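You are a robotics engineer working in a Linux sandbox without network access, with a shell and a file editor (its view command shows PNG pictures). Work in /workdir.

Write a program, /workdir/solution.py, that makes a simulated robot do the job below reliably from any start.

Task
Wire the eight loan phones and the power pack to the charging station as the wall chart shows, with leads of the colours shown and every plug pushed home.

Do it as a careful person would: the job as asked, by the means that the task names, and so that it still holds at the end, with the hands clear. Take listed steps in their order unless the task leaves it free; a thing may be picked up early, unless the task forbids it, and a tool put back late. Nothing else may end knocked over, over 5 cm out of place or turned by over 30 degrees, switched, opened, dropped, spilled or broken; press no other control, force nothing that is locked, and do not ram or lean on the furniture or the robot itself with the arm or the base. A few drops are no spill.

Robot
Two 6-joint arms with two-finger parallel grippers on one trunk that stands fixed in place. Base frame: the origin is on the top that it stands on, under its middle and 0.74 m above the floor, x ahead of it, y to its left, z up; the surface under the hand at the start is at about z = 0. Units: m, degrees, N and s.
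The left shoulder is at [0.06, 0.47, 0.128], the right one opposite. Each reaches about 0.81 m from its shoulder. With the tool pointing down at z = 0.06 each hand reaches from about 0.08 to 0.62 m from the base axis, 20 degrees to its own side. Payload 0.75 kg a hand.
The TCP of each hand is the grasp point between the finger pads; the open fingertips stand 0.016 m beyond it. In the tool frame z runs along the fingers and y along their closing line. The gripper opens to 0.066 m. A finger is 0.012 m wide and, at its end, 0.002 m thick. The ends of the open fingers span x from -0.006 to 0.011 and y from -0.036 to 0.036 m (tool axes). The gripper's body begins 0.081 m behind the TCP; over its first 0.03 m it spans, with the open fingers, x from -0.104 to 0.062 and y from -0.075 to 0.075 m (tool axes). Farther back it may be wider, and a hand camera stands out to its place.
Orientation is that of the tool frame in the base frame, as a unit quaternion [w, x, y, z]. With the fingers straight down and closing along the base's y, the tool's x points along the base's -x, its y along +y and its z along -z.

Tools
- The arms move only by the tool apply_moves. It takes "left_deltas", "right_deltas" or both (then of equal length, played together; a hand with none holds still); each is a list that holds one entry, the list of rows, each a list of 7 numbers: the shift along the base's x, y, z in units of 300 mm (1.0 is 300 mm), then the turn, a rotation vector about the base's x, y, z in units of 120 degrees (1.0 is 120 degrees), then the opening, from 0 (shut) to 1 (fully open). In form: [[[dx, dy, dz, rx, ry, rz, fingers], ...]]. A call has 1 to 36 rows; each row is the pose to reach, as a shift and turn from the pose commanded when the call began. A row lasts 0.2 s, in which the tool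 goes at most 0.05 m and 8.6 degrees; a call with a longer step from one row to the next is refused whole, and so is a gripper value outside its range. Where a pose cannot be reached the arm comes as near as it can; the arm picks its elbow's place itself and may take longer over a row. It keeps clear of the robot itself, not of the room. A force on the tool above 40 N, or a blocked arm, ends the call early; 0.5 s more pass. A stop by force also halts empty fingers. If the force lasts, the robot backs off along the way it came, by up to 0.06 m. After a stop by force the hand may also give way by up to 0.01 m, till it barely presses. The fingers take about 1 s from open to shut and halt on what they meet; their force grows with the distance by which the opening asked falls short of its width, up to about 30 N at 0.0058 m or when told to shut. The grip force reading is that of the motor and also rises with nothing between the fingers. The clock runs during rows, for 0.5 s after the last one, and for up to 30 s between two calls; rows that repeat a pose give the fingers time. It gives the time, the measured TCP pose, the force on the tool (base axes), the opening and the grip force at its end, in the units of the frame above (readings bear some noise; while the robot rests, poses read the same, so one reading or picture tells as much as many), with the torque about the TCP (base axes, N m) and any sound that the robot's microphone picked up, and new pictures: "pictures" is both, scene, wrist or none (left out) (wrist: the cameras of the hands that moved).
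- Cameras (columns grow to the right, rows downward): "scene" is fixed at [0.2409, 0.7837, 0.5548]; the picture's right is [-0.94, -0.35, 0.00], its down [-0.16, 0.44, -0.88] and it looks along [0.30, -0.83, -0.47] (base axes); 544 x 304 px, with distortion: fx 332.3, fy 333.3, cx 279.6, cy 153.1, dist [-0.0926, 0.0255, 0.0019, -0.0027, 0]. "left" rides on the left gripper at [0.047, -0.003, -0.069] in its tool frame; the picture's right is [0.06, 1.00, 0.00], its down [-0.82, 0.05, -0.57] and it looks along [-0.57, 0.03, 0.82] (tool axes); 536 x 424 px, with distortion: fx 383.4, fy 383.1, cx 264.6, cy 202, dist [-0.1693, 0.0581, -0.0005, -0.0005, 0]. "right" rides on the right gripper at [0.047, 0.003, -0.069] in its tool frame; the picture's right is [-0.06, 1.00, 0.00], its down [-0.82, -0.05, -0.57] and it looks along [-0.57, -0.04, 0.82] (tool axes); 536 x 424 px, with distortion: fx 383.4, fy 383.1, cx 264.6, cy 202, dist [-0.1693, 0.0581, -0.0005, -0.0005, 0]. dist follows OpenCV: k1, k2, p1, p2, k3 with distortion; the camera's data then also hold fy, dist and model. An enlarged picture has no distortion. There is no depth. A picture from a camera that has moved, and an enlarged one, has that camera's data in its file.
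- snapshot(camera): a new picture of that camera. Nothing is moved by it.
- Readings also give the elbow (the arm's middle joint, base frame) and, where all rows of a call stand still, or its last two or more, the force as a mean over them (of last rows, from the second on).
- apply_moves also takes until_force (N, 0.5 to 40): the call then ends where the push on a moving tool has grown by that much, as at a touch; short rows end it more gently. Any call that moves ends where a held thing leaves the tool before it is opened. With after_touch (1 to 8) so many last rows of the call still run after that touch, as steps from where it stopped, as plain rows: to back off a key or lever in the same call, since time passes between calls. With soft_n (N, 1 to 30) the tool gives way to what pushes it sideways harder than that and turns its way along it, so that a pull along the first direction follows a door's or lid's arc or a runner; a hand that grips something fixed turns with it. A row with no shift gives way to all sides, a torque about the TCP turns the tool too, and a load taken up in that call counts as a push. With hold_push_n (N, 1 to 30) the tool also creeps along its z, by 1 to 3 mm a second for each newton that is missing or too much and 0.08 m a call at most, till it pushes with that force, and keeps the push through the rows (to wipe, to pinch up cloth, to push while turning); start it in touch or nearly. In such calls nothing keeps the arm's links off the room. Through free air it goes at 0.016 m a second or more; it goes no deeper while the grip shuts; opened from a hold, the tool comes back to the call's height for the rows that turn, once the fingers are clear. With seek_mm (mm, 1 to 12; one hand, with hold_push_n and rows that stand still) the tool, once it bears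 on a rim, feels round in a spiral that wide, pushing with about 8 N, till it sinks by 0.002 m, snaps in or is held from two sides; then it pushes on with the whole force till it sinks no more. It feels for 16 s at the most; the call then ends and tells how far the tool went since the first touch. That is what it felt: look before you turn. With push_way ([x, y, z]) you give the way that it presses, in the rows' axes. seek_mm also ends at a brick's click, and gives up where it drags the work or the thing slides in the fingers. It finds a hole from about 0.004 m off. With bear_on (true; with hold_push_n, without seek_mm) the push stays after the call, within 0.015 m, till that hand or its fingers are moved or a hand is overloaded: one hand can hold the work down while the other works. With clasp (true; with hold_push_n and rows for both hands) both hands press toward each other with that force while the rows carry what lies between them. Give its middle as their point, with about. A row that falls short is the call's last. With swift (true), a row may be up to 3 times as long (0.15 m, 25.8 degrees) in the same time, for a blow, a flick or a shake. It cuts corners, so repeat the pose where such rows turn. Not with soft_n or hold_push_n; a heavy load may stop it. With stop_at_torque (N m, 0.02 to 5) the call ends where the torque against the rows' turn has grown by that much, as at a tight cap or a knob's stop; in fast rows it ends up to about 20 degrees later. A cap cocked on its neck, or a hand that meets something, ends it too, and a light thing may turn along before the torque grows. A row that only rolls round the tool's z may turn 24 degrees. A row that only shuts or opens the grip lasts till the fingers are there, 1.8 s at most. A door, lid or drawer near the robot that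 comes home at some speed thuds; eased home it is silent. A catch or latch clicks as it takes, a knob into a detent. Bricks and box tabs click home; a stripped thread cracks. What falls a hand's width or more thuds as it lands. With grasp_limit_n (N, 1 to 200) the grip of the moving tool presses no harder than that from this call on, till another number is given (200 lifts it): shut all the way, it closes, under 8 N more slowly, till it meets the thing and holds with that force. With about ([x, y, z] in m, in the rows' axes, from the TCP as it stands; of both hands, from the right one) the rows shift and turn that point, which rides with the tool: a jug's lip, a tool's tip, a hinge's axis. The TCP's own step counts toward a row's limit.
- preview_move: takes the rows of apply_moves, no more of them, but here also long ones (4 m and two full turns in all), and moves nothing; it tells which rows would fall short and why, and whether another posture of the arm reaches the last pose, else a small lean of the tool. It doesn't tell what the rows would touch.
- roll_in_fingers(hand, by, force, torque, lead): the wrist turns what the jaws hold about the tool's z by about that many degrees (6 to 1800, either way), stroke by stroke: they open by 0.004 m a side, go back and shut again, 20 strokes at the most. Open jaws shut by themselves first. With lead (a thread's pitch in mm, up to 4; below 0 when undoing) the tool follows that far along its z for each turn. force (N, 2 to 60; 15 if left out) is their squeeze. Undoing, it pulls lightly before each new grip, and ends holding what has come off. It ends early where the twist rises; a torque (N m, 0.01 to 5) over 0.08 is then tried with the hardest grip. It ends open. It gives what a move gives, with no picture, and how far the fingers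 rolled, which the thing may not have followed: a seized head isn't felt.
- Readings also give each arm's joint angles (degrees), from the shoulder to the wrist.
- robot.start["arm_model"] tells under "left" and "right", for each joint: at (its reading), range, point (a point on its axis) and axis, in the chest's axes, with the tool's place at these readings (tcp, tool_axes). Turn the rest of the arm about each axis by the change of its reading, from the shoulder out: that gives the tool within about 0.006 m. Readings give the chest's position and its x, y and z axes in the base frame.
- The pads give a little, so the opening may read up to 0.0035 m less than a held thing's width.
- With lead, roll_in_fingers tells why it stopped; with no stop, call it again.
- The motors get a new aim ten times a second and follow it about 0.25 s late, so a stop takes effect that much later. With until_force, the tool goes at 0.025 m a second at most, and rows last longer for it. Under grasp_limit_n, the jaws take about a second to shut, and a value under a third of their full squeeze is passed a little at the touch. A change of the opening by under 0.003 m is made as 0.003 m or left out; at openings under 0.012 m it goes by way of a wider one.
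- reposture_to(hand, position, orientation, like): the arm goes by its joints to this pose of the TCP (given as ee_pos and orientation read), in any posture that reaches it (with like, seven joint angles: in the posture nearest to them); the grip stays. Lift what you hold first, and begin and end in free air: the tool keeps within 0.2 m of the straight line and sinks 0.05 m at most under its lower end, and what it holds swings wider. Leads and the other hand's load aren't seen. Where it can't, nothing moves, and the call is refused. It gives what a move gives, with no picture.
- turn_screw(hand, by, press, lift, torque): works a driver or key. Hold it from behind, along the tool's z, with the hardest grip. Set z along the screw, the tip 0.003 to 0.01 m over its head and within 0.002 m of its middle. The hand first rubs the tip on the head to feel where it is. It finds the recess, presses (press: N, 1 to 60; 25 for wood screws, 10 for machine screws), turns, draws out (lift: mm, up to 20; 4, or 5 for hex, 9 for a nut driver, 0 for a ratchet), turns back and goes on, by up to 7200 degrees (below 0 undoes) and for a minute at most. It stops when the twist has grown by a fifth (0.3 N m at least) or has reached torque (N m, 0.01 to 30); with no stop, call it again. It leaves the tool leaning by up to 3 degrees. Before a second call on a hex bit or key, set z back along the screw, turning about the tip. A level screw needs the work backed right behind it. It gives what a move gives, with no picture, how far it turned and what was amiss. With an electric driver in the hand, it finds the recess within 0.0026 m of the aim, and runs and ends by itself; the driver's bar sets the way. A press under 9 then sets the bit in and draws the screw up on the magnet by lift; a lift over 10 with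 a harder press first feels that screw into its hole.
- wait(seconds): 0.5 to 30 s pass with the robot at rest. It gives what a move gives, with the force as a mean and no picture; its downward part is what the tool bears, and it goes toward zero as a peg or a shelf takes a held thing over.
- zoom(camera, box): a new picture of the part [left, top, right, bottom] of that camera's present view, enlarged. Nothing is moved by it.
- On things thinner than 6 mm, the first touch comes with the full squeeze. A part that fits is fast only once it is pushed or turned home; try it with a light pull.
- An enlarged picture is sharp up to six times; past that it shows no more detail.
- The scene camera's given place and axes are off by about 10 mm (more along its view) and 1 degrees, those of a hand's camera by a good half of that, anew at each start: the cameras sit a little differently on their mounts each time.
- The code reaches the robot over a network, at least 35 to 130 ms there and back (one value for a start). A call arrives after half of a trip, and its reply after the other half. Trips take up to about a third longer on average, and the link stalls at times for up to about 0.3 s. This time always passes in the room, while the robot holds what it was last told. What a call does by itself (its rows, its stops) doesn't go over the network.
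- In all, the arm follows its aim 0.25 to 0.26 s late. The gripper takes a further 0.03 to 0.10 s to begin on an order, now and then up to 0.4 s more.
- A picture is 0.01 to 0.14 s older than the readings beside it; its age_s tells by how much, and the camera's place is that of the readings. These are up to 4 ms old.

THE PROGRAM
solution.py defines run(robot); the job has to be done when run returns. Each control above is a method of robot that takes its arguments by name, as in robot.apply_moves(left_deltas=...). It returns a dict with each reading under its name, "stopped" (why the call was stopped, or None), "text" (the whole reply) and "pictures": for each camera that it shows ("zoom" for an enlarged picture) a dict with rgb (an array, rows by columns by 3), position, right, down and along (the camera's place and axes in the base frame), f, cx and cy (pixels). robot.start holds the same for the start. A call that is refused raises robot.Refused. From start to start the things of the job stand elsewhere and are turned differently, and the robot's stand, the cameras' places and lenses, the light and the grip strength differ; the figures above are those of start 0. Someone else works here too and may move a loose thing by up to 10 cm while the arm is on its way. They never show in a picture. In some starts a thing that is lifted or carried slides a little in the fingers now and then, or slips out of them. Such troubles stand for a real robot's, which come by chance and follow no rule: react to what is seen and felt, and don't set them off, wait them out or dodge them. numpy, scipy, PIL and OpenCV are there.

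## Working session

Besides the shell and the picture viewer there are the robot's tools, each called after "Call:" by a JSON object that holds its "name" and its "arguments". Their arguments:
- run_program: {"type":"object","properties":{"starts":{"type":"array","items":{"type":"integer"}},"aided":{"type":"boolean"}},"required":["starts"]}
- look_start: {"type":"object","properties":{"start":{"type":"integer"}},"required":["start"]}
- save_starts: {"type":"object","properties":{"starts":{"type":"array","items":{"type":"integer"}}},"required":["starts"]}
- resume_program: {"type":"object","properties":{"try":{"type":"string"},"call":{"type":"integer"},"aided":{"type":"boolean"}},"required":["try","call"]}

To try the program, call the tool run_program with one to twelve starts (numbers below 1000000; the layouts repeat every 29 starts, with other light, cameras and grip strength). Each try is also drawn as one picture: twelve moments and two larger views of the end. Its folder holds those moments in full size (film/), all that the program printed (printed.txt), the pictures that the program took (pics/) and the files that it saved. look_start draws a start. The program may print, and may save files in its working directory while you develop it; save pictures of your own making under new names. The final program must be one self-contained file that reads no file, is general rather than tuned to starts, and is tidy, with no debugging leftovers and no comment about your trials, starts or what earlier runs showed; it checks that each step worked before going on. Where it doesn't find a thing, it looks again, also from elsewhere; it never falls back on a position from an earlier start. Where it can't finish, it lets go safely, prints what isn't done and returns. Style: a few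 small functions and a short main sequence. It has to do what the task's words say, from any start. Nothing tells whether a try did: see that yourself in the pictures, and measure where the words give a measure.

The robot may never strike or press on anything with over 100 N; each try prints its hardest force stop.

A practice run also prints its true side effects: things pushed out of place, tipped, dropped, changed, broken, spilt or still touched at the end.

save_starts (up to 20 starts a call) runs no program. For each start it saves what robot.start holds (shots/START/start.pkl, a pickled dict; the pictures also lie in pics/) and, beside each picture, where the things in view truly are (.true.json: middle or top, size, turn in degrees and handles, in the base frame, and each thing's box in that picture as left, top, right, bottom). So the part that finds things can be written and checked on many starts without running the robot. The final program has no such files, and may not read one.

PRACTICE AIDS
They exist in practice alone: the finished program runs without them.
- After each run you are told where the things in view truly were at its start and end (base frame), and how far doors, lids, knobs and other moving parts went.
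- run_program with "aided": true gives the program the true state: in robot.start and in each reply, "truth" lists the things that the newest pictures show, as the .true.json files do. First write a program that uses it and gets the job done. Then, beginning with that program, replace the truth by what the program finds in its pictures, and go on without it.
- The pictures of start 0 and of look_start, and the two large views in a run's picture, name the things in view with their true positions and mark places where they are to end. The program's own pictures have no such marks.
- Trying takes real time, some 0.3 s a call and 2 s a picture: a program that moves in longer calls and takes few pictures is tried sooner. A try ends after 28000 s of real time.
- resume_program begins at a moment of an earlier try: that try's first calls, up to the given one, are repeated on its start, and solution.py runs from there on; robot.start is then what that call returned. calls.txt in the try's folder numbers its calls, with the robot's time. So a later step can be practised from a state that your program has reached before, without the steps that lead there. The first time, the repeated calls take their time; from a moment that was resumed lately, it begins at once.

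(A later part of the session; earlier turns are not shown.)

View /workdir/my/m.png

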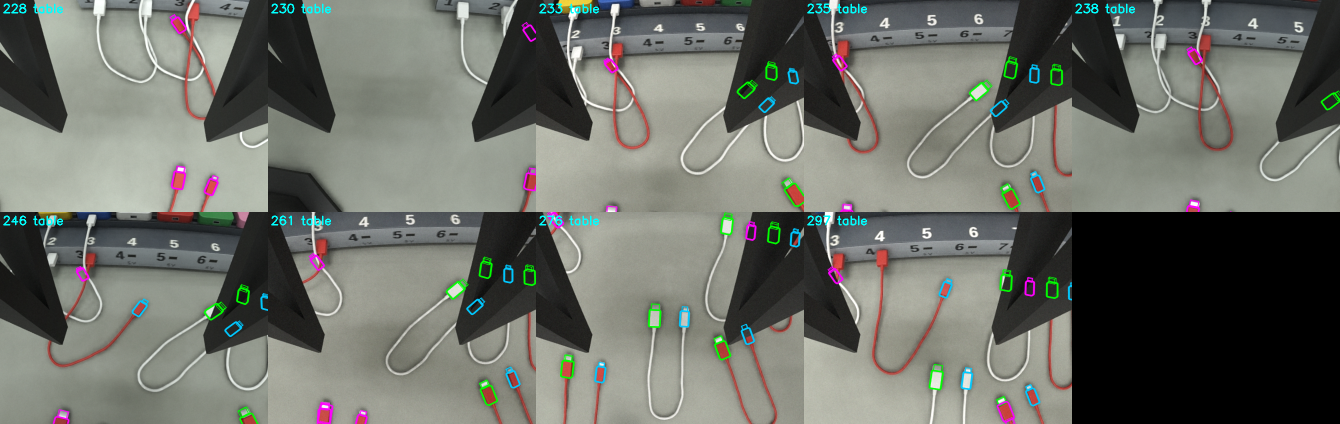

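```bash
cd /workdir; wc -l src/*.py; cat src/a_base.py src/b_arm.py
```

```text
  171 src/a_base.py
  245 src/b_arm.py
  242 src/c_station.py
   72 src/d_plugs.py
  176 src/e_table.py
  252 src/f_handling.py
  289 src/g_job.py
 1447 total
import contextlib
import dataclasses
import functools
import itertools
import operator

import cv2
import numpy as np
from numpy.linalg import inv, norm
from scipy import ndimage
from scipy.optimize import linear_sum_assignment
from scipy.spatial.transform import Rotation

MM, DEG = 0.001, np.pi / 180
FIRST = operator.itemgetter(0)


# ---------------------------------------------------------------- geometry

def frame(rotation, position):
    T = np.eye(4)
    T[:3, :3], T[:3, 3] = rotation, position
    return T


def shift(x=0.0, y=0.0, z=0.0):
    return frame(np.eye(3), (x, y, z))


def twist(v):
    """The pose with translation v[:3] and rotation vector v[3:]."""
    return frame(cv2.Rodrigues(np.array(v[3:6], float))[0], v[:3])


def turn(x=0.0, y=0.0, z=0.0):
    return twist((0, 0, 0, x, y, z))


def gap(A, B):
    """Shift and rotation vector, in base axes, that take pose A to pose B."""
    return np.r_[B[:3, 3] - A[:3, 3], Rotation.from_matrix(B[:3, :3] @ A[:3, :3].T).as_rotvec()]


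def moved(A, step):
    return frame(twist(step)[:3, :3] @ A[:3, :3], A[:3, 3] + step[:3])


def carry(T, points):
    return np.asarray(points) @ T[:3, :3].T + T[:3, 3]


def heading(T):
    return np.arctan2(T[1, 0], T[0, 0])


def dip(T):
    return -np.arcsin(T[2, 0])


def level(pose, z):
    return shift(*pose[:2, 3], z) @ turn(z=heading(pose))


def hand(pitch):
    """Fingers down and closing along y, their tips leaning ahead by pitch."""
    return turn(y=np.pi - pitch)


def solve(residual, x, sigma, scales):
    """Robust Gauss-Newton fit with a zero-mean prior; gives the estimate and its covariance."""
    x, sigma = np.array(x, float), np.asarray(sigma, float)
    for scale in scales:
        r = residual(x)
        J = np.array([residual(x + d) - r for d in np.diag(sigma * 1e-3)]).T * 1e3
        weight = 1 / (1 + (r / scale) ** 2)
        spread = inv(J.T @ (J * weight[:, None]) + np.eye(len(x)))
        x -= sigma * (spread @ (J.T @ (weight * r) + x / sigma))
    return x, spread * np.outer(sigma, sigma)


# ---------------------------------------------------------------- pictures

LYING = frame([[0, -1, 0], [-1, 0, 0], [0, 0, -1]], (0, 0, 0))    # picture axes on a level face
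UPRIGHT = frame([[0, 0, 1], [-1, 0, 0], [0, -1, 0]], (0, 0, 0))   # and on one that faces the robot


def told_pose(picture):
    axes = np.c_[picture["right"], picture["down"], picture["along"]]
    return frame(Rotation.from_matrix(axes).as_matrix(), picture["position"])


class View:
    """A hand camera's picture, with its lens and its pose in the base frame."""

    def __init__(self, arm, picture):
        self.arm, self.q, self.width, self.rgb = arm, arm.q, arm.width, picture["rgb"].astype("f")
        self.grey = self.rgb.mean(2)
        self.focal = np.array([picture["f"], picture.get("fy", picture["f"])])
        self.centre = np.array([picture["cx"], picture["cy"]])
        self.lens = picture.get("dist", np.zeros(5))
        self.tool = arm.tool
        self.pose = self.tool @ arm.camera

    def project(self, points, pose=None):
        k1, k2, p1, p2, _ = self.lens
        local = carry(inv(self.pose if pose is None else pose), points)
        depth = np.maximum(local[..., 2], MM)
        x, y = local[..., 0] / depth, local[..., 1] / depth
        r = np.minimum(x * x + y * y, 1.5)
        gain = 1 + r * (k1 + r * k2) + 2 * (p1 * y + p2 * x) * (r < 1.5)
        return np.stack([x * gain + p2 * r, y * gain + p1 * r], -1) * self.focal + self.centre

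    def at_height(self, points, z):
        """Where the sight lines through points reach a height."""
        eye = self.pose[:3, 3]
        return eye + (points - eye) * (z - eye[2]) / (points - eye)[..., 2:]

    def inside(self, pixels, margin=0):
        return ((pixels >= margin) & (pixels <= np.array(self.grey.shape[::-1]) - 1 - margin)).all(-1)

    def flat(self, image, plane, size, step):
        """The image as it lies on the x-y plane of a pose, over size around its origin."""
        u, v = grid(size, step)
        return sample(image, self.project(carry(plane, np.stack([u, v, 0 * u], -1))))


def grid(size, step):
    return np.meshgrid(*[step * np.arange(-(n := int(side / step / 2)), n + 1) for side in size])


def sample(image, pixels):
    return cv2.remap(image, pixels.astype("f"), None, cv2.INTER_LINEAR)


def block(u, v, width, height):
    step = u[0, 1] - u[0, 0]
    return np.clip((width / 2 - abs(u)) / step + 0.5, 0, 1) * np.clip((height / 2 - abs(v)) / step + 0.5, 0, 1)


def disc(u, v, width):
    return np.clip((width / 2 - np.hypot(u, v)) / (u[0, 1] - u[0, 0]) + 0.5, 0, 1)


def lettering(u, v, text, width, height, stroke=17):
    page = np.zeros((200, 100 + 110 * len(text)), np.uint8)
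    for i, letter in enumerate(text):
        cv2.putText(page, letter, (40 + 110 * i, 150), cv2.FONT_HERSHEY_SIMPLEX, 4, 1, stroke)
    x, y, w, h = cv2.boundingRect(page)
    page = cv2.GaussianBlur(page.astype("f"), (0, 0), 0.6 * (u[0, 1] - u[0, 0]) * h / height)
    return sample(page, np.stack([x + w * (0.5 + u / width), y + h * (0.5 + v / height)], -1))


def correlate(patch, pattern):
    grain = np.random.default_rng(0).random(patch.shape, "f")   # keeps blank areas from matching
    return cv2.matchTemplate(patch + 2 * grain, cv2.GaussianBlur(pattern.astype("f"), (0, 0), 0.7), cv2.TM_CCOEFF_NORMED)


def spot(view, plane, mark, reach):
    """Where on a plane, within reach of its origin, a mark shows, and how well it matches."""
    size, draw = mark
    if not view.inside(view.project(plane[:3, 3])):
        return None, 0
    step = max(0.8 * norm(plane[:3, 3] - view.pose[:3, 3]) / view.focal[0], 0.15 * MM)
    patch = view.flat(view.grey, plane, np.array(size) * MM + 2 * reach + 4 * step, step)
    score = correlate(patch, draw(*grid(size, step / MM)))
    row, col = np.unravel_index(score.argmax(), score.shape)
    if not (0 < row < len(score) - 1 and 0 < col < score.shape[1] - 1):
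        return None, 0
    top = [(a - c) / (2 * (a - 2 * b + c)) for a, b, c in (score[row, col - 1:col + 2], score[row - 1:row + 2, col])]
    u, v = (np.add((col, row), top) - np.array(score.shape[::-1]) // 2) * step
    return carry(plane, (u, v, 0)), score[row, col]


# ---------------------------------------------------------------- arms

OPEN = 66 * MM
FINGERTIP = np.array([8.6 * MM, OPEN / 2, 15.3 * MM])   # an open finger's corner on the camera's side
CORNERS = (0.075, 0, -0.06), (-0.104, 0, -0.081)        # of the hand's camera, and of its body on the other side
STIFFNESS = np.array([150.0, 130.0, 250.0, 40.0, 65.0, 40.0])   # of the joints, N m per radian


class Trouble(Exception):
    """A step did not work."""


class Arm:
    """Kinematics, calibration and state of one arm; q are the joint angles as the motors read them."""

    def __init__(self, name, start):
        model, joints = start["arm_model"][name], [0, 1, 3, 4, 5, 6]
        chest = frame(np.transpose(start["chest axes"]), start["chest position"])
        self.name, self.side = name, 1 if name == "left" else -1
        self.zero = np.radians(model["at"])[joints]
        self.limits = np.radians(model["range"])[joints]
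        self.points = carry(chest, np.array(model["point"])[joints])
        self.axes = [chest[:3, :3] @ axis / norm(axis) for axis in np.array(model["axis"])[joints]]
        self.tip = chest @ frame(Rotation.from_matrix(np.transpose(model["tool_axes"])).as_matrix(), model["tcp"])
        self.read(start)
        self.aim = self.q + self.strain
        self.mount = inv(self.forward(self.q)[0]) @ told_pose(start["pictures"][name])
        self.stand, self.sights, self.fingertips, self.opening = np.eye(4), [], None, OPEN
        self.drift = np.zeros(2)   # how far, in millimetres, to aim beside a mouth to hit it
        self.correct(np.zeros(18))
        self.sight = View(self, start["pictures"][name])

    def correct(self, error):
        self.error, self.offsets = error, error[:6]
        self.camera, self.base = self.mount @ twist(error[6:12]), self.stand @ twist(error[12:])

    def forward(self, q):
        """The tool's pose, and each joint's place and axis, in the robot's frame."""
        T, points, axes = np.eye(4), [], []
        for point, axis, angle in zip(self.points, self.axes, q - self.zero):
            points.append(T[:3, :3] @ point + T[:3, 3])
            axes.append(T[:3, :3] @ axis)
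            R = cv2.Rodrigues(axis * angle)[0]
            T = T @ frame(R, point - R @ point)
        return T @ self.tip, np.array(points), np.array(axes)

    def jacobian(self, q):
        T, points, axes = self.forward(q)
        return T, np.vstack([np.cross(axes, T[:3, 3] - points).T, axes.T])

    def inverse(self, pose, q, free=6):
        """The readings, near q, at which the tool truly has this pose, or with three free joints its position; else None."""
        pose = inv(self.base) @ pose
        for _ in range(25):
            T, J = self.jacobian(q + self.offsets)
            miss, J = gap(T, pose)[:free], J[:free] * (np.arange(6) < free)
            if abs(miss).max() < 1e-5:
                return q
            step = np.linalg.solve(J.T @ J + 1e-6 * np.eye(6), J.T @ miss)
            q = q + step * min(1, 0.4 / abs(step).max())
        return None

    def posture(self, pose, near):
        """Of the two ways of the wrist that give a pose, the one within the joints' ranges that is nearer; else None."""
        q = self.inverse(pose, near)
        if q is None:
            return None
        flipped = q + np.r_[0, 0, 0, np.pi, -2 * (q[4] + self.offsets[4]), np.pi]
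        ways = [np.angle(np.exp(1j * way)) for way in (q, flipped)]
        ways = [way for way in ways if (abs(way - self.limits.mean(1)) < np.ptp(self.limits, axis=1) / 2 - 3 * DEG).all()]
        return self.inverse(pose, min(ways, key=lambda way: abs(way - near).sum() + abs(way[3]) / 2)) if ways else None

    def sag(self, q):
        """How far the joints give under the part of the arm's weight that the motors do not make up for."""
        T, points, axes = self.forward(q)
        loads = (points[2], 2, 0.67), (points[4], 3, 2.87), (T[:3, 3], 6, 1.73)   # place, joints before it, newtons
        return sum(-load * np.cross(axes, place - points)[:, 2] * (np.arange(6) < n) for place, n, load in loads) / STIFFNESS

    def play(self, q):
        """How far friction lets each joint trail its aim."""
        return np.array([0.14, 0.28, 0.44, 0.11, 0.22, 0.08]) * DEG + [0, 0.85, 0, 0, 0, 0] * abs(self.sag(q))

    def follow(self, told):
        T, J = self.jacobian(self.q)
        weight = np.array([10, 10, 10, 1, 1, 1]) ** 2   # the position is told more finely than the angles
        self.q = self.q + np.linalg.solve(J.T * weight @ J + 0.1 * np.eye(6), J.T * weight @ gap(T, told))

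    def read(self, reply):
        get = lambda key: np.array(reply[f"{self.name}_{key}"], float)
        self.q = np.radians(np.delete(get("joint angles"), 2))
        self.follow(frame(Rotation.from_quat(np.roll(get("orientation"), -1)).as_matrix(), get("ee_pos")))
        self.width, self.force = float(get("width")), get("ft_force")
        _, points, axes = self.forward(self.q)
        torque = np.r_[np.cross(axes[:3], points[4] - points[:3]) @ self.force, axes[3:] @ get("moment")]
        self.strain = 0.3 * self.sag(self.q) - torque / STIFFNESS

    def tool_at(self, q):
        return self.base @ self.forward(q + self.offsets)[0]

    @property
    def tool(self):
        return self.tool_at(self.q)

    @property
    def shoulder(self):
        return carry(self.base, self.points[1])

    def raised(self):
        """The tool's pose straight above, high enough to clear all that is on the table."""
        return shift(z=max(0.14 - self.tool[2, 3], 0)) @ self.tool

    def clear(self, q):
        """Whether the hand and the wrist keep off the robot's mast, which leans back, and off the arm's own foot."""
        T, points, _ = self.forward(q + self.offsets)
        x, y, z = np.r_[carry(T, [(0, 0, 0), (0.03, 0, -0.1), CORNERS[1]]), points[4:5]].T
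        mast = np.hypot(x + 0.6 * np.maximum(z - 0.09, 0), y)
        parts = carry(T, [(0, 0, 0), (0, -0.04, -0.05), (0, 0.04, -0.05), (0.075, 0, -0.093), CORNERS[1]])
        foot = norm(parts - (*points[0, :2], 0.026), axis=1)
        return (mast > (0.075, 0.12, 0.07, 0.16)).all() and (foot > (0.141, 0.159, 0.159, 0.116, 0.136)).all()

    def reaches(self, pose):
        """Whether the tool gets to a pose with a bent elbow and wrist, clear of the robot and the station."""
        q = self.posture(pose, self.zero)
        over = all(x < 0 or y > 0.35 or z > 0.092 for x, y, z in carry(pose, CORNERS))
        return q is not None and q[2] > 30 * DEG and abs(q[4]) > 12 * DEG and over and self.clear(q)

    def course(self, poses, pace):
        """Joint angles, one set a row, that lead the tool on straight lines through the poses, or round the robot itself."""
        course = [self.q]
        for pose in poses:
            q, here, goal = course[-1], self.tool_at(course[-1]), self.posture(pose, course[-1])
            if goal is None and (goal := self.inverse(pose, q, 3)) is None:
                raise Trouble(f"out of the {self.name} arm's reach")
            low = min(here[2, 3], pose[2, 3]) < 0.05   # close to the table the hand goes gently
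            rows = int(max(norm((pose - here)[:3, 3]) / (min(pace, 15 * MM) if low else pace), abs(goal - q).max() / (7.5 * DEG))) + 1
            for share in np.arange(1, rows + 1) / rows:
                even = q + share * (goal - q)
                ways = (self.inverse(shift(ahead) @ moved(here, share * gap(here, pose)), even, 3) for ahead in np.arange(0, 0.2, 0.015))
                course.append(next((way for way in ways if way is not None and (low or share == 1 or self.clear(way))), even))
        return course[1:]

    def ahead(self, course):
        """Aims that run ahead of a course by as much as the joints will trail."""
        aims, lead = [], np.zeros(6)
        for last, q in zip([self.q] + course, course):
            lead = np.clip((q - last) / (0.03 * DEG), -1, 1) if norm(q - last) > 1e-6 else lead
            aims.append(q + self.play(q) * lead)
        return aims

    def spread(self, aims):
        """The aims, with more between those that lie too far apart for one row."""
        spread = []
        for last, aim in zip([self.aim] + aims, aims):
            step = gap(self.forward(last)[0], self.forward(aim)[0])
            spread += list(np.linspace(last, aim, int(max(norm(step[:3]) / 0.046, norm(step[3:]) / (7.6 * DEG))) + 2)[1:])
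        return spread

    def rows(self, aims):
        start, *poses = [self.forward(aim - self.sag(aim))[0] for aim in [self.aim] + aims]
        scale = np.repeat([0.3, 120 * DEG], 3)
        return [[[*map(float, gap(start, pose) / scale), float(self.opening / OPEN)] for pose in poses]]


class Rig:
    """Both arms, their cameras and the microphone."""

    def __init__(self, robot):
        self.robot, self.heard = robot, set()
        self.arms = self.left, self.right = Arm("left", robot.start), Arm("right", robot.start)

    def call(self, control, **arguments):
        try:
            reply = getattr(self.robot, control)(**arguments)
        except self.robot.Refused as refusal:
            raise Trouble(f"refused: {refusal}")
        self.heard |= {sound for sound in ("snap", "pop") if sound in str(reply.get("heard"))}
        return reply

    def send(self, aims):
        """Plays each arm's list of joint aims; tells whether all of them ran."""
        aims = {arm: arm.spread(rows) for arm, rows in aims.items()}
        length = max(map(len, aims.values()), default=0)
        turns = [norm(gap(arm.tool, arm.tool_at(aim))[3:]) for arm, rows in aims.items() for aim in rows]
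        count = 36 if max(turns, default=0) < 80 * DEG else 15   # a call's rows must stay within half a turn
        for first in range(0, length, count):
            part = {arm: (rows + rows[-1:] * length)[first:min(first + count, length)] for arm, rows in aims.items()}
            reply = self.call("apply_moves", **{f"{arm.name}_deltas": arm.rows(rows) for arm, rows in part.items()})
            cut = bool(reply["stopped"]) or "out of reach" in reply["text"]
            for arm in self.arms:
                arm.read(reply)
                aim = part.get(arm, [arm.aim])[-1]
                arm.aim = arm.q + arm.strain if cut or abs(aim - arm.q).max() > 30 * DEG else aim
            if cut:
                return False
        return True

    def move(self, paths, pace=30 * MM, learn=0.3):
        """Leads each arm's tool through its poses, at most pace in a row; later moves make up for a share of the miss."""
        courses = {arm: arm.course(poses, pace) for arm, poses in paths.items()}
        if not self.send({arm: arm.ahead(course) for arm, course in courses.items()}):
            raise Trouble("a move was cut short")
        for arm, course in courses.items():
            arm.aim = arm.aim + learn * np.clip(arm.q - course[-1], -DEG, DEG)

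    def glide(self, arm, poses):
        """Leads a tool through poses so evenly that a hanging lead, which swings once in five rows, stays calm."""
        course = arm.course(poses, 25 * MM)
        for part in np.array_split(course, len(course) // 26 + 1):
            part = np.pad([arm.q, *part], ((3, 4), (0, 0)), "edge")
            part = ndimage.convolve1d(part, np.bartlett(11) / 5, axis=0, mode="nearest")
            if not self.send({arm: arm.ahead(list(part))}):
                raise Trouble("a move was cut short")

    def trim(self, arm, pose):
        """Makes up for what friction has kept a tool short of a pose."""
        if norm(gap(pose, arm.tool)[:3]) > 2.5 * MM and norm(arm.force) < 14:
            self.send({arm: 2 * [arm.aim + arm.course([pose], 30 * MM)[-1] - arm.q]})

    def grip(self, arm, opening):
        arm.opening = opening
        self.send({arm: [arm.aim]})

    def look(self, arm, points=None, margin=8 * MM):
        """A new picture from a hand's camera, enlarged about the points if any are given."""
        if points is None:
            picture = self.call("snapshot", camera=arm.name)["pictures"][arm.name]
        else:
            points, size = np.array(points)[:, None] + margin * np.r_[np.eye(3), -np.eye(3)], np.array(arm.sight.grey.shape[::-1])
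            pixels = arm.sight.project(points.reshape(-1, 3), arm.tool @ arm.camera)
            half = size * min((np.ptp(pixels, axis=0) / size).max(), 1) / 2
            middle = np.clip((pixels.min(0) + pixels.max(0)) / 2, half, size - half)
            picture = self.call("zoom", camera=arm.name, box=[int(side) for side in np.r_[middle - half, middle + half]])["pictures"]["zoom"]
        arm.follow(told_pose(picture) @ inv(arm.mount))
        return View(arm, picture)

    def rest(self, arm):
        """Takes an empty hand up and out of the way."""
        rest = arm.base @ shift(0.3, arm.side * 0.4, 0.24) @ hand(0)
        if norm(gap(arm.tool, rest)[:3]) > 0.03:
            self.move({arm: [arm.raised(), rest]}, 40 * MM)

    def make_room(self, arm):
        self.rest(self.left if arm is self.right else self.right)
```

```bash
cd /workdir; cat src/f_handling.py
```

```text
# ---------------------------------------------------------------- handling plugs

HANG = 0.355              # a lead whose one plug is held this high hangs clear of the table,
DANGLE = (0.065, 0.015)   # with its other plug so far behind it and beside it
SHED = 0.47               # at this height another lead that has caught on it slides off
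EMPTY = 1.5 * MM          # fingers that close farther hold nothing
PUSHING = np.array([22, 27, 32, 36]) * DEG        # leans of the fingers that keep them off a socket's face,
LIFTING = np.array([11, 0, -11, -23, -34]) * DEG  # and others that only do for moving a lead


@dataclasses.dataclass(eq=False)
class Socket:
    """A socket; its pose is that of a plug pushed home in it."""
    name: str
    colour: str
    kind: Kind
    mark: tuple
    pose: np.ndarray
    filled: bool = False
    home: bool = False


def overhead(arms, place, distance, slant):
    """The first arm that can, and a tool pose at which its camera looks down on a place, slanted by so many degrees or a few more."""
    for arm, lean in itertools.product(arms, range(slant, 60, 5)):
        tool = shift(*place) @ hand((lean - 35) * DEG) @ shift(*-carry(arm.camera, (0, 0, distance)))
        if arm.reaches(tool):
            return arm, tool
    raise Trouble("a place is out of both cameras' sight")


def hold(kind, pitch, clearance=0.0):
    """The tool's pose, in a lying plug's frame, that holds it with the fingertips so far off the table."""
    clearance += 10 * MM * max(-np.sin(pitch), 0)
    return shift(3 * MM - kind.body[0], 0, clearance - kind.body[2] / 2) @ hand(pitch) @ shift(*-FINGERTIP * (1, 0, 1))


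def handles(arm, holding, pose):
    return all(arm.reaches(pose @ shift(x, 0, z) @ holding) for x, z in ((0.01, 0), (-0.005, 0), (-0.03, 0.04)))


def choose_hand(rig, plug, goal):
    """An arm, and a lean of its fingers, with which it reaches a plug and, if any does, its goal too; upright after tries in vain."""
    choices = [((plug.pose, goal), PUSHING), ((plug.pose,), PUSHING), ((plug.pose,), LIFTING)]
    for poses, pitches in choices[::-1] if plug.tries % 4 == 3 else choices:
        for arm in sorted(rig.arms, key=lambda arm: max(norm(pose[:3, 3] - arm.shoulder) for pose in poses)):
            for pitch in pitches:
                if all(handles(arm, hold(plug.kind, pitch), pose) for pose in poses):
                    return arm, pitch
    raise Trouble("a plug is out of both arms' reach")


def tow(rig, way):
    """Grips a cable at the first pose of a way, leads it through the others and lets go."""
    way = [pose @ hand(0) @ shift(*-FINGERTIP * (0.3, 0, 1)) for pose in way]
    arm = min(rig.arms, key=lambda arm: (not all(map(arm.reaches, way)), norm(way[0][:3, 3] - arm.shoulder)))
    rig.make_room(arm)
    arm.opening = 16 * MM
    rig.move({arm: [arm.raised(), shift(z=0.09) @ way[0], shift(z=0.02) @ way[0]]}, 40 * MM)
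    rig.move({arm: 2 * way[:1]}, 4.5 * MM, 0)
    rig.grip(arm, 0)
    if not EMPTY < arm.width < 5 * MM:
        raise Trouble("the fingers missed the cable")
    rig.move({arm: way[1:]}, 15 * MM)
    rig.grip(arm, 16 * MM)


class Grip:
    """One plug in one hand, from the table to where it is to go; held is its pose in the tool's frame."""

    def __init__(self, rig, plug, goal):
        self.rig, self.plug, self.kind, self.goal, self.held = rig, plug, plug.kind, goal, None
        self.arm, self.pitch = choose_hand(rig, plug, goal)
        self.refuge = plug.pose   # where to lay it down in case of trouble

    @property
    def pose(self):
        return self.arm.tool @ self.held

    def fit(self, view, kind, pose, sigma, reach):
        pose, share = fit_outline(view, self.plug.colour, kind, pose, np.repeat([MM, DEG], 3) * sigma, reach, self.held is not None)
        note("fit", view, colour=self.plug.colour, kind=kind.name, pose=pose, share=share)
        return share, kind, pose

    def examine(self):
        """Looks closely at the lying plug; gives its exact pose."""
        rig, arm, plug = self.rig, self.arm, self.plug
        rig.make_room(arm)
        arm.opening = 40 * MM
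        views = [plug.pose @ shift(x, 0, z) @ hold(plug.kind, self.pitch) for x, z in ((-0.03, 0.09), (-0.02, 0.036))]
        rig.move({arm: [arm.raised()] + views}, 40 * MM)
        view = rig.look(arm, carry(plug.pose, plug.kind.solid), 15 * MM)
        fit = lambda priors: max((self.fit(view, kind, prior, (5, 5, 1.5, 8, 7, 6), 8) for kind in KINDS[plug.colour] for prior in priors), key=FIRST)
        share, kind, pose = fit([plug.pose])
        odd = [shift(z=3 * MM) @ turn(x=roll * DEG) for roll in (-40, 40, 90)] + [turn(z=yaw * DEG) for yaw in (-50, -25, 25, 50)]
        if share < 0.6 and (best := fit([plug.pose @ shift(-0.012) @ way @ shift(0.012) for way in odd]))[0] > 0.7:
            share, kind, pose = best
        if share < 0.45:
            plug.tries += 2
            raise Trouble(f"no {plug.colour} plug lies where one was seen")
        self.kind, plug.kind, plug.checked = kind, kind, True
        note("lies", None, at=gap(np.eye(4), pose) / U, pitch=self.pitch / DEG, arm=arm.name, crowding=plug.crowding)
        return pose

    def close(self, pose):
        """Grips the plug; if it lies crowded, with barely open fingers and at another spot with each try."""
        rig, arm, kind, spots = self.rig, self.arm, self.kind, self.plug.spots
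        ahead, on_edge = spots[(self.plug.tries - 1) % len(spots)], abs(pose[2, 1]) > 0.87
        middle = pose @ shift(*kind.middle) @ shift(ahead * MM)
        middle = level(middle, max(middle[2, 3] - MM, kind.body[2] / 2))
        ways = [middle @ turn(y=share * np.clip(dip(pose) - 3 * DEG, 0, 20 * DEG)) @ shift(*-kind.middle) @ hold(kind, self.pitch, MM) for share in (1, 0.5, 0)]
        around = next((way for way in ways if arm.reaches(shift(z=0.016) @ way)), ways[-1])
        above = shift(z=0.016) @ around
        arm.opening = kind.body[2 if on_edge or ahead == NECK else 1] + (4 if len(spots) > 1 else 10) * MM
        rig.move({arm: [above, around, around]}, 4.5 * MM, 0)
        note("first", None, miss=gap(around, arm.tool) / U, force=arm.force)
        rig.trim(arm, around)
        note("down", None, miss=gap(around, arm.tool) / U)
        if norm(gap(around, arm.tool)[:3]) > 8 * MM:
            raise Trouble("something is in the fingers' way")
        rig.grip(arm, 0)
        if arm.width < EMPTY:
            raise Trouble("the fingers missed the plug")
        if arm.width > kind.body[1] + 1.5 * MM:
            raise Trouble("the fingers caught more than the plug")
        seen = inv(arm.tool) @ pose
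        self.held = shift(seen[0, 3], 0, seen[2, 3]) @ hand(dip(seen))
        if on_edge:   # so that it is laid down aslant and topples
            self.held = self.held @ turn(x=45 * DEG * arm.side) @ shift(z=-0.01)
        note("grasp", None, width=arm.width / MM, inhand=(carry(inv(self.held), FINGERTIP * (1, 0, 1)) + kind.body * (1, 0, 0.5)) / MM, lean=dip(hand(0) @ self.held) / DEG)

    def pull(self, side):
        """Draws the plug out of its socket; the fingers come down shut on one side of it, to part the cables above."""
        rig, arm, seat = self.rig, self.arm, self.plug.pose
        rig.make_room(arm)
        arm.opening, self.refuge = 0, shift(-0.06, seat[1, 3] - 0.04)
        way = [seat @ shift(-0.002, y, z) @ hold(self.kind, self.pitch) for y, z in ((0.012 * side, 0.08), (0.012 * side, 0.016), (0, 0.016))]
        rig.move({arm: [arm.raised(), way[0]]}, 40 * MM)
        rig.move({arm: way}, 10 * MM)
        rig.grip(arm, self.kind.body[1] + 10 * MM)
        self.close(seat @ shift(-MM))
        for force in 2, 8, 16:
            self.push([seat @ shift(-depth * MM) for depth in (3, 7, 12)], (-force / 2, -force, -force))
            note("pull", None, F=force, at=(inv(seat) @ self.pose)[:3, 3] / MM, force=arm.force, width=arm.width / MM)
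            if (inv(seat) @ self.pose)[0, 3] < -self.kind.pin[0]:
                return self.go([seat @ shift(-0.03)], 10 * MM)
        self.release()
        raise Trouble("a plug did not come out")

    def sound(self):
        """Whether the plug, as it is held, can be pushed home at its goal."""
        body, holding = self.kind.body, inv(self.held)
        ahead, _, above = carry(holding, FINGERTIP * (1, 0, 1)) + body * (1, 0, 0.5)   # the fingertips, from the body's lower rear edge
        square = abs(self.arm.width + MM - body[1]) < MM and -2 * MM < ahead < 7.5 * MM and above < 4.5 * MM
        return square and 15 * DEG < dip(hand(0) @ self.held) < 46 * DEG and self.arm.reaches(self.goal @ shift(0.004) @ holding)

    def aloft(self, pose, dangle=(0, 0)):
        """A tool pose that has the plug, or its dangling other end, over a place, tilted and turned no more than the reach demands."""
        away = np.arctan2(*carry(inv(pose), self.arm.shoulder)[1::-1] * -1)
        for tilt, share in sorted(itertools.product(np.arange(0, 71, 10) * DEG, (0, 0.35, 0.7, 1)), key=sum):
            beside = shift(dangle[0] * np.cos(tilt), -dangle[1] * self.plug.side, 0.7 * dangle[0] * np.sin(tilt))
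            if self.arm.reaches(tool := pose @ turn(z=share * away) @ beside @ turn(y=-tilt) @ inv(self.held)):
                note("aloft", None, tilt=tilt / DEG, yaw=share * away / DEG) if dangle[0] and pose[2, 3] != HANG else 0
                return tool
        return pose @ inv(self.held)

    def go(self, poses, pace=30 * MM):
        self.rig.move({self.arm: [self.aloft(pose) for pose in poses]}, pace)

    def swing(self, place, landing):
        """Lifts the whole lead clear and lets it down again, the held plug over a place and the other at a landing."""
        rig, arm = self.rig, self.arm
        hanging = lambda pose, z, x=-1: self.aloft(shift(max(x - pose[0, 3], 0)) @ level(pose, z), DANGLE)
        start = level(self.pose, 0) @ shift(-0.11 if self.plug.tangled else -0.03, 0.03 * self.plug.side)
        lane = max(min(start[0, 3], landing[0, 3]), arm.base[0, 3] + 0.13)   # behind the wired leads, ahead of the mast
        self.go([shift(z=0.03) @ self.pose], 12 * MM)
        rig.glide(arm, [self.aloft(level(self.pose, 0.18)), hanging(start, HANG, lane - 0.08)] + [hanging(start, SHED, lane - 0.08)] * self.plug.tangled)
        note("top", None, tangled=self.plug.tangled, side=self.plug.side, _grip=self)
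        rig.glide(arm, [hanging(start, HANG, lane), hanging(shift(-1) @ landing, HANG, lane), hanging(landing, HANG)])
        self.refuge = place
        rig.glide(arm, 6 * [hanging(landing, HANG)] + [hanging(landing, HANG - 0.075)] + [self.aloft(level(place, z)) for z in (0.18, 0.06)])

    def release(self):
        rig, arm, self.held = self.rig, self.arm, None
        rig.send({arm: [(arm.aim + arm.q) / 2, arm.q]})
        rig.grip(arm, self.kind.body[1] + 10 * MM)
        rig.move({arm: [arm.tool @ shift(z=-0.03)]}, 15 * MM)

    def lay(self, place):
        self.go([level(place, 0.05), level(place, self.kind.body[2] / 2 + 2 * MM)], 12 * MM)
        self.release()

    def set_down(self):
        """Lays the plug down at its refuge, without lifting the lead."""
        high = max(self.pose[2, 3] + 0.015, 0.05)
        self.go([level(self.pose, high) @ shift(-0.015), level(self.refuge, min(high, 0.12))])
        self.lay(self.refuge)

    def sight(self, socket):
        """Looks at the held plug and the socket together; gives the plug's pose at which its pin touches the mouth."""
        arm, kind = self.arm, self.kind
        view = self.rig.look(arm, np.r_[carry(self.pose, kind.solid), [socket.pose[:3, 3]]])
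        share, _, pose = self.fit(view, kind, self.pose, (1, 1, 1, 2, 4, 1.5), 5)
        point, score = spot(view, socket.pose @ UPRIGHT, socket.mark, 4 * MM)
        note("sight", None, slip=gap(self.pose, pose) / U, port=None if point is None else carry(inv(socket.pose), point) / MM, score=score)
        self.held = inv(arm.tool) @ pose
        if share < 0.35 or not self.sound():
            raise Trouble("the plug has shifted in the fingers")
        if score < 0.55:
            raise Trouble(f"{socket.name} does not show")
        return frame(socket.pose[:3, :3], point) @ shift(-kind.pin[0])

    def push(self, poses, forces):
        """Leads the plug through nearby poses, one a row, pushing along its pin with the forces; tells whether all rows ran."""
        arm, aims = self.arm, []
        course = [arm.course([pose @ inv(self.held)], 30 * MM)[-1] for pose in poses]
        for q, aim, force in zip(course, arm.ahead(course), forces):
            T, J = arm.jacobian(q + arm.offsets)
            plug = T @ self.held
            aims.append(aim + J.T @ np.r_[plug[:3, 0], np.cross((plug - T)[:3, 3], plug[:3, 0])] * force / STIFFNESS)
        return self.rig.send({arm: aims})

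    def press(self, mouth, aside):
        """Feels for the mouth so many millimetres aside and, if the pin enters, pushes till it snaps home; else backs off."""
        arm, aim = self.arm, aside + self.arm.drift
        self.rig.heard.discard("snap")
        at = lambda depth: mouth @ shift(depth * MM, *aim * MM)
        where = lambda: (inv(mouth) @ self.pose)[:3, 3] / MM
        if self.push([at(depth) for depth in (-9, -4.5, -2.5, -1, 0.5, 0.8, 1.1, 1.4, 1.4, 1.4, 1.4)], (0, 0, 0, 0, 0, 2, 5, 8, 8, 8, 4)):
            arm.drift = np.clip(arm.drift + 0.6 * (aside - where()[1:]), -3, 3)
        note("peck", None, aside=aside, aim=aim, at=where(), force=self.arm.force)
        begun = where()[0]
        for force, entered in (12, 0.9), (16, max(begun + 0.6, 2.5)), (20, 3.5), (23, 3.5), (26, 3.5):
            depth = where()[0]
            if "snap" in self.rig.heard or not entered < depth < 14 or norm(where()[1:]) > 3:
                break
            self.push([at(depth + 1)] + 4 * [at(depth + 2)], (force - 2, force, force, force, 0.6 * force))
            note("push", None, F=force, at=where(), force=self.arm.force)
        if "snap" not in self.rig.heard:
            self.push([at(depth) for depth in (where()[0] - 1, -4, -12, -20, -26)], [0] * 5)
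        return "snap" in self.rig.heard

    def insert(self, socket):
        for aside in (0, 0), (0, 0), (0, -1), (0, 1), (1, 0), (-1, 0), (0, -2), (0, 2):
            self.rig.move({self.arm: [socket.pose @ shift(-self.kind.pin[0] - 14 * MM) @ inv(self.held)]}, 6 * MM, 1)
            if self.press(self.sight(socket), aside):
                socket.filled = socket.home = True
                note("SEATED", None, name=socket.name)
                return self.release()
        raise Trouble(f"the plug did not go into {socket.name}")
```

```bash
cd /workdir; cat src/g_job.py; cat my/devsol.py my/build.py
```

```text
# ---------------------------------------------------------------- the job

@dataclasses.dataclass(eq=False)
class Link:
    """Two sockets that a lead is to join."""
    first: Socket
    second: Socket
    tries: int = 0

    @property
    def done(self):
        return self.first.home and self.second.home

    def covers(self, pose):
        """Whether the loop of this lead, if it is wired, may reach a place."""
        return self.done and sum(norm((socket.pose @ shift(-0.025) - pose)[:3, 3]) for socket in (self.first, self.second)) < LEAD - 0.085


def box(*sides):
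    return np.array(list(itertools.product(*sides))) * MM


class Job:
    """Wires the leads one by one from left to right, clearing the table before each port first."""

    def __init__(self, rig, chart, pack):
        self.rig, self.table, self.grip = rig, Table(), None
        self.landing = None   # where the second plug of the lead in work is to come down
        self.pack = Socket("the power pack", "black", BARREL, RING, pack)
        self.links = [Link(Socket(f"port {port}", colour, WIDE, PORT, port_pose(port)),
                           Socket(f"the phone in bay {bay}", colour, NARROW, SLOT, phone_pose(bay))) for port, bay, colour in chart]
        self.links.append(Link(Socket("DC IN", "black", BARREL, JACK, DC_IN), self.pack))
        self.sockets = sorted((socket for link in self.links for socket in (link.first, link.second)), key=lambda socket: -socket.pose[1, 3])

    def solids(self):
        """The corners of the station, the power pack and the plugs in them."""
        station = [box((-1, 200), (-310, 316), (0, 47)), box((45, 200), (-245, 316), (0, 76))]
        plugs = [carry(socket.pose, box((-34, 0), (-11, 11), (-6, 6))) for socket in self.sockets if socket.filled]
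        return station + plugs + [carry(self.pack.pose, box((-6, 150), (-55, 55), (-28, 68)))]

    def hover(self, place, distance=0.29, slant=0):
        """Brings the nearer hand's camera over a place; gives its arm."""
        rig = self.rig
        arms = sorted(rig.arms, key=lambda arm: abs(arm.shoulder[1] - place[1]) + 0.3 * abs(arm.tool[1, 3] - place[1]))
        arm, tool = overhead(arms, place, distance, slant)
        rig.make_room(arm)
        if arm.tool[2, 3] < 0.09 or arm.opening < OPEN:
            rig.move({arm: [arm.raised()]})
        arm.opening = OPEN
        rig.move({arm: [tool]}, 40 * MM)
        return arm

    def look(self, x, y):
        self.table.update(self.rig.look(self.hover((x, y))), self.solids())

    def survey(self):
        for y in -0.34, -0.2, -0.06, 0.08, 0.21, 0.35:
            self.attempt(self.look, -0.16, y)

    def search(self, colour):
        """The loose plugs of a colour; looks for them farther afield if none is known for sure."""
        known = lambda: [plug for plug in self.table.plugs if plug.colour == colour]
        for x, y in itertools.product((-0.12, -0.28), np.arange(0.5, -0.46, -0.095)):
            if all(plug.doubts > 2 for plug in known()):
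                self.attempt(self.look, x, y)
        if not known():
            raise Trouble(f"no loose {colour} lead was found")
        return known()

    def check(self, socket):
        """Looks whether a socket still has its plug, and whether that is home and straight."""
        fits = []
        for aside in 0, 0.03, -0.03:
            arm = self.hover((0.035, socket.pose[1, 3] + aside, 0.05), 0.21, 35)
            view = self.rig.look(arm, carry(socket.pose, socket.kind.solid), 15 * MM)
            pose, share = fit_outline(view, socket.colour, socket.kind, socket.pose, np.repeat([MM, DEG], 3) * (3, 1.5, 0.3, 1, 1.5, 4), 5)
            empty = spot(view, socket.pose @ UPRIGHT, socket.mark, 2 * MM)[1]
            note("check", view, colour=socket.colour, kind=socket.kind.name, pose=pose, share=share, name=socket.name, off=gap(np.eye(4), inv(socket.pose) @ pose) / U, empty=float(empty))
            fits.append((share * (empty < 0.8), inv(socket.pose) @ pose))
            if fits[-1][0] > 0.6:
                break
        share, off = max(fits, key=FIRST)
        socket.filled = share > 0.4
        socket.home = socket.filled and off[0, 3] > -1.6 * MM and abs(heading(off)) < 7 * DEG

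    def inspect(self):
        for socket in self.sockets:
            if socket.filled:
                self.check(socket)
        self.rig.heard.discard("pop")

    def take(self, plug, goal):
        plug.tries += 1
        self.table.tried.append(plug)
        grip = self.grip = Grip(self.rig, plug, goal)
        grip.close(grip.examine())
        return grip

    def pull(self, socket):
        grip = self.grip = Grip(self.rig, Plug(socket.colour, socket.kind, socket.pose), socket.pose)
        self.rig.heard.add("pop")   # whatever comes of this, the sockets are to be looked at again
        above = [link for link in self.links if link.second is not socket and abs((link.second.pose - socket.pose)[1, 3]) < 0.01]
        grip.pull(1 if above and above[0].first.pose[1, 3] < socket.pose[1, 3] else -1)
        socket.filled = socket.home = False
        return grip

    def in_way(self, poses):
        """Whether any of the poses is where the lead in work is to come down."""
        x, y = (np.array(poses) - self.landing)[:, :2, 3].T
        return ((x > -0.075) & (y > -0.065) & (y < 0.16)).any()

    def lay_aside(self, grip, near, rows=(-0.18, -0.2, -0.225, -0.25, -0.28)):
        """Lays the lead in hand down at a clear place near a pose, in one of the rows before the station."""
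        self.table.lift(grip.plug)
        arm, own = grip.arm, shift(0, -0.05 * (grip.plug.side > 0))
        places = [shift(x, y, grip.kind.body[2] / 2) @ turn(z=0.08) for x in rows for y in np.arange(-0.405, 0.43, 0.015) if abs(y - near[1, 3]) < 0.3]
        awkward = lambda place: sum(not handles(arm, hold(WIDE, PUSHING[0]), place @ turn(z=yaw)) for yaw in (-0.5, -0.1))
        costs = self.table.clutter(places) + [1500 * norm((place - near)[:2, 3]) + 400 * awkward(place)
                                              + 3000 * self.in_way([place, place @ shift(0, -0.05)]) * (place[0, 3] < -0.1) for place in places]
        place = next((place for place in np.array(places)[costs.argsort()] @ own if handles(arm, inv(grip.held), place)), grip.refuge)
        note("PARK", None, colour=grip.plug.colour, kind=grip.kind.name, at=gap(np.eye(4), place) / U, cost=costs.min(), awkward=awkward(place))
        grip.swing(place, place @ shift(0, 0.05 * grip.plug.side))
        grip.lay(place)
        self.look(place[0, 3] - 0.02, place[1, 3] + 0.025 * grip.plug.side)

    def next_plug(self, socket):
        """A plug of the next lead to lift, and whether that lead is to go into the socket or only lies in the way."""
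        plugs = self.search(socket.colour)
        in_way = [plug for plug in self.table.plugs if self.in_way([plug.pose, *plug.cable])]
        chosen = min(plugs, key=lambda plug: plug.doubts + plug.tries + 1.3 * (plug.kind is not socket.kind) + 0.3 * plug.side
                     + plug.crowding / 400 - 3 * plug.pose[1, 3] - 0.9 * (plug in in_way))
        others = [plug for plug in in_way if plug not in (chosen, self.table.mate(chosen)) and plug.flaws + (plug.side > 0) < 2 and plug.doubts < 3]
        return min(others, default=chosen, key=lambda plug: plug.crowding + 100 * plug.doubts + 50 * plug.side - 200 * plug.pose[1, 3]), not others

    def clear_way(self, socket):
        """Lays aside the other leads that lie before a socket; gives a plug of the lead that is to go into it."""
        self.look(self.landing[0, 3] - 0.06, self.landing[1, 3] + 0.03)
        for _ in range(16):
            plug, wanted = self.next_plug(socket)
            if not plug.fresh:
                plug.fresh = True
                self.look(plug.pose[0, 3] - 0.04, plug.pose[1, 3] - 0.01)
            elif wanted:
                return plug
            else:
                self.lay_aside(self.take(plug, plug.pose), plug.pose)
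        raise Trouble(f"the table before {socket.name} is not clear")

    def first_end(self, socket):
        """Lays a lead out before a socket, its other plug at the landing, and plugs it in."""
        grip, beside = self.take(self.clear_way(socket), socket.pose), self.landing @ shift(0, 0.05)
        if grip.kind is not socket.kind or not grip.sound():
            note("REGRIP", None)
            return self.lay_aside(grip, beside, (-0.09, -0.18))
        self.table.lift(grip.plug)
        for plug in self.table.plugs:
            plug.settled = plug.distance(self.landing) > 0.06
        grip.swing(beside, self.landing @ shift(0, -0.07 * (grip.plug.side > 0)))
        before = socket.pose @ shift(-0.034)   # coming from the side, the fingers push the cable of the phone above away
        aside = shift(-0.005, beside[1, 3] - before[1, 3]) @ before
        grip.go([shift(-0.03, 0, 0.03) @ aside, aside, before], 12 * MM)
        grip.insert(socket)

    def other_end(self, seated, kind):
        """The loose plug of the lead that hangs from a socket, if it lies free near the landing."""
        for aside in 0, -0.06, 0.07:
            self.look(self.landing[0, 3] - 0.04, self.landing[1, 3] + aside)
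            plugs = [plug for plug in self.table.plugs if plug.colour == seated.colour and (plug.kind is kind or not plug.checked)
                     and not plug.settled and plug.doubts < 3 and plug.distance(self.landing) < 0.085 and self.free(plug.cable[0])
                     and norm((plug.pose @ shift(-0.017) - seated.pose @ shift(-0.017))[:2, 3]) > 0.037]
            if plugs:
                plug = min(plugs, key=lambda plug: plug.distance(self.landing) + 0.06 * plug.doubts + 0.06 * (plug.kind is not kind))
                plug.kind = kind
                return plug
        return None

    def free(self, pose):
        return not any(link.covers(pose) for link in self.links)

    def fetch(self, seated):
        """Tows the loose end of the lead that hangs from a socket to the landing, by its cable; tells whether it could."""
        cable, root = self.table.trace(seated.colour, seated.pose), seated.pose @ shift(-0.03)
        for step, pose in reversed(list(enumerate(cable))):
            rest = LEAD - 0.03 - step * STEP
            way = [level(pose, MM), level(pose, 0.03) @ shift(-0.015), shift(-0.05, 0, 0.9 * rest) @ self.landing @ turn(z=-0.5),
                   self.landing @ turn(z=-0.5) @ shift(-rest, 0, 0.006)]
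            if (0.045 < rest < 0.15 and pose[0, 3] < -0.05 and self.free(pose) and not self.table.touched(pose, 12)
                    and all(norm((place - root)[:3, 3]) < step * STEP - 0.015 for place in way)):
                note("TOW", None, rest=rest, at=gap(np.eye(4), pose) / U)
                tow(self.rig, way)
                return True
        return False

    def second_end(self, plug, socket):
        note("landed", None, off=gap(self.landing, plug.pose) / U, crowding=plug.crowding)
        if socket is self.pack:
            socket.pose = find_pack(self.rig)
        grip = self.take(plug, socket.pose)
        if grip.kind is not socket.kind:
            raise Trouble("another lead's plug was taken")
        grip.refuge = self.landing
        self.table.lift(plug)
        if not grip.sound():
            raise Trouble("the plug had to be laid down again")
        before = socket.pose @ shift(-0.034)
        grip.go([shift(-0.01, 0, 0.04) @ grip.pose, shift(-0.01, 0, before[2, 3] + 0.03) @ grip.pose, shift(-0.01, 0, 0.03) @ before, before])
        grip.insert(socket)

    def advance(self, link):
        """Takes a link on from the state it is in; a lead whose loose end cannot be had is unplugged to begin again."""
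        first, second = link.first, link.second
        hemmed = any(socket.filled and -0.2 < (socket.pose - first.pose)[1, 3] < -0.01 for socket in self.sockets if socket is not second)
        self.landing = level(first.pose, 0) @ (shift(-0.1, -0.055) if second is self.pack else shift(-0.18 if hemmed else -0.07, -0.08))
        for socket in first, second:
            if socket.filled and not socket.home:
                note("RESEAT", None, name=socket.name)
                self.pull(socket).insert(socket)
        if not first.filled and not second.filled:
            self.first_end(first)
        if first.filled != second.filled:
            seated, empty = (first, second) if first.filled else (second, first)
            if plug := self.other_end(seated, empty.kind):
                self.second_end(plug, empty)
            elif link.tries % 5 == 0 or not self.fetch(seated):
                note("UNPLUG", None, name=first.name)
                self.pull(seated).set_down()

    def let_go(self):
        """After trouble: lays down what is held and gets the hands clear."""
        rig, grip = self.rig, self.grip
        with contextlib.suppress(Trouble):
            if grip and grip.held is not None and grip.arm.width > EMPTY:
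                grip.set_down()
        for arm in rig.arms:
            with contextlib.suppress(Trouble):
                rig.grip(arm, max(arm.opening, 26 * MM))
                rig.move({arm: [arm.raised()]}, 12 * MM)
        self.grip = None

    def attempt(self, step, *arguments):
        try:
            step(*arguments)
        except Trouble as trouble:
            note("TROUBLE", None, text=str(trouble))
            self.let_go()
            return False
        return True

    def pending(self):
        return [link for link in self.links if not link.done and link.tries < 12]

    def wire(self):
        fine = bool(self.table.plugs)
        while links := self.pending():
            note("checkpoint", None, _job=self, link=links[0].first.name)
            if not fine:
                self.attempt(self.survey)
            links[0].tries += 1
            fine = self.attempt(self.advance, links[0])
            if "pop" in self.rig.heard or not self.pending():
                fine = not any(self.attempt(self.inspect) for _ in range(3)) and fine
        for arm in self.rig.arms:
            self.attempt(self.rig.rest, arm)


def prepare(rig):
    """Looks at the station, the wall chart and the power pack; gives the job, or None if that fails time and again."""
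    for _ in range(3):
        try:
            rig.move({arm: [arm.raised()] for arm in rig.arms})
            survey_station(rig)
            return Job(rig, read_chart(rig), find_pack(rig))
        except Trouble as trouble:
            note("TROUBLE", None, text=str(trouble))
            reason = trouble
    print(f"Nothing is wired: {reason}.")
    return None


def run(robot):
    rig = Rig(robot)
    job = prepare(rig)
    if job is None:
        return
    job.wire()
    missing = [f"{link.first.name} to {link.second.name}" for link in job.links if not link.done]
    print(f"Not wired: {', '.join(missing)}." if missing else "All leads are wired and their plugs are home.")
import sys;sys.path.insert(0,'/workdir/my')
from dev import *;load(globals())
main=run
def run(robot):
    robot=Rec(robot)
    try: main(robot)
    except RuntimeError as e: print(e)
    except Exception: traceback.print_exc(file=sys.stdout,limit=-3)
    robot.save()
import glob,re,sys
s=''.join(open(f).read() for f in sorted(glob.glob('/workdir/src/*.py')))
s=''.join(l for l in s.splitlines(True) if not re.match(r'\s*note\(',l))
assert 'note(' not in s
open(sys.argv[1] if len(sys.argv)>1 else '/workdir/solution.py','w').write(s);compile(s,'s','exec');print(len(s.splitlines()),'lines')
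```

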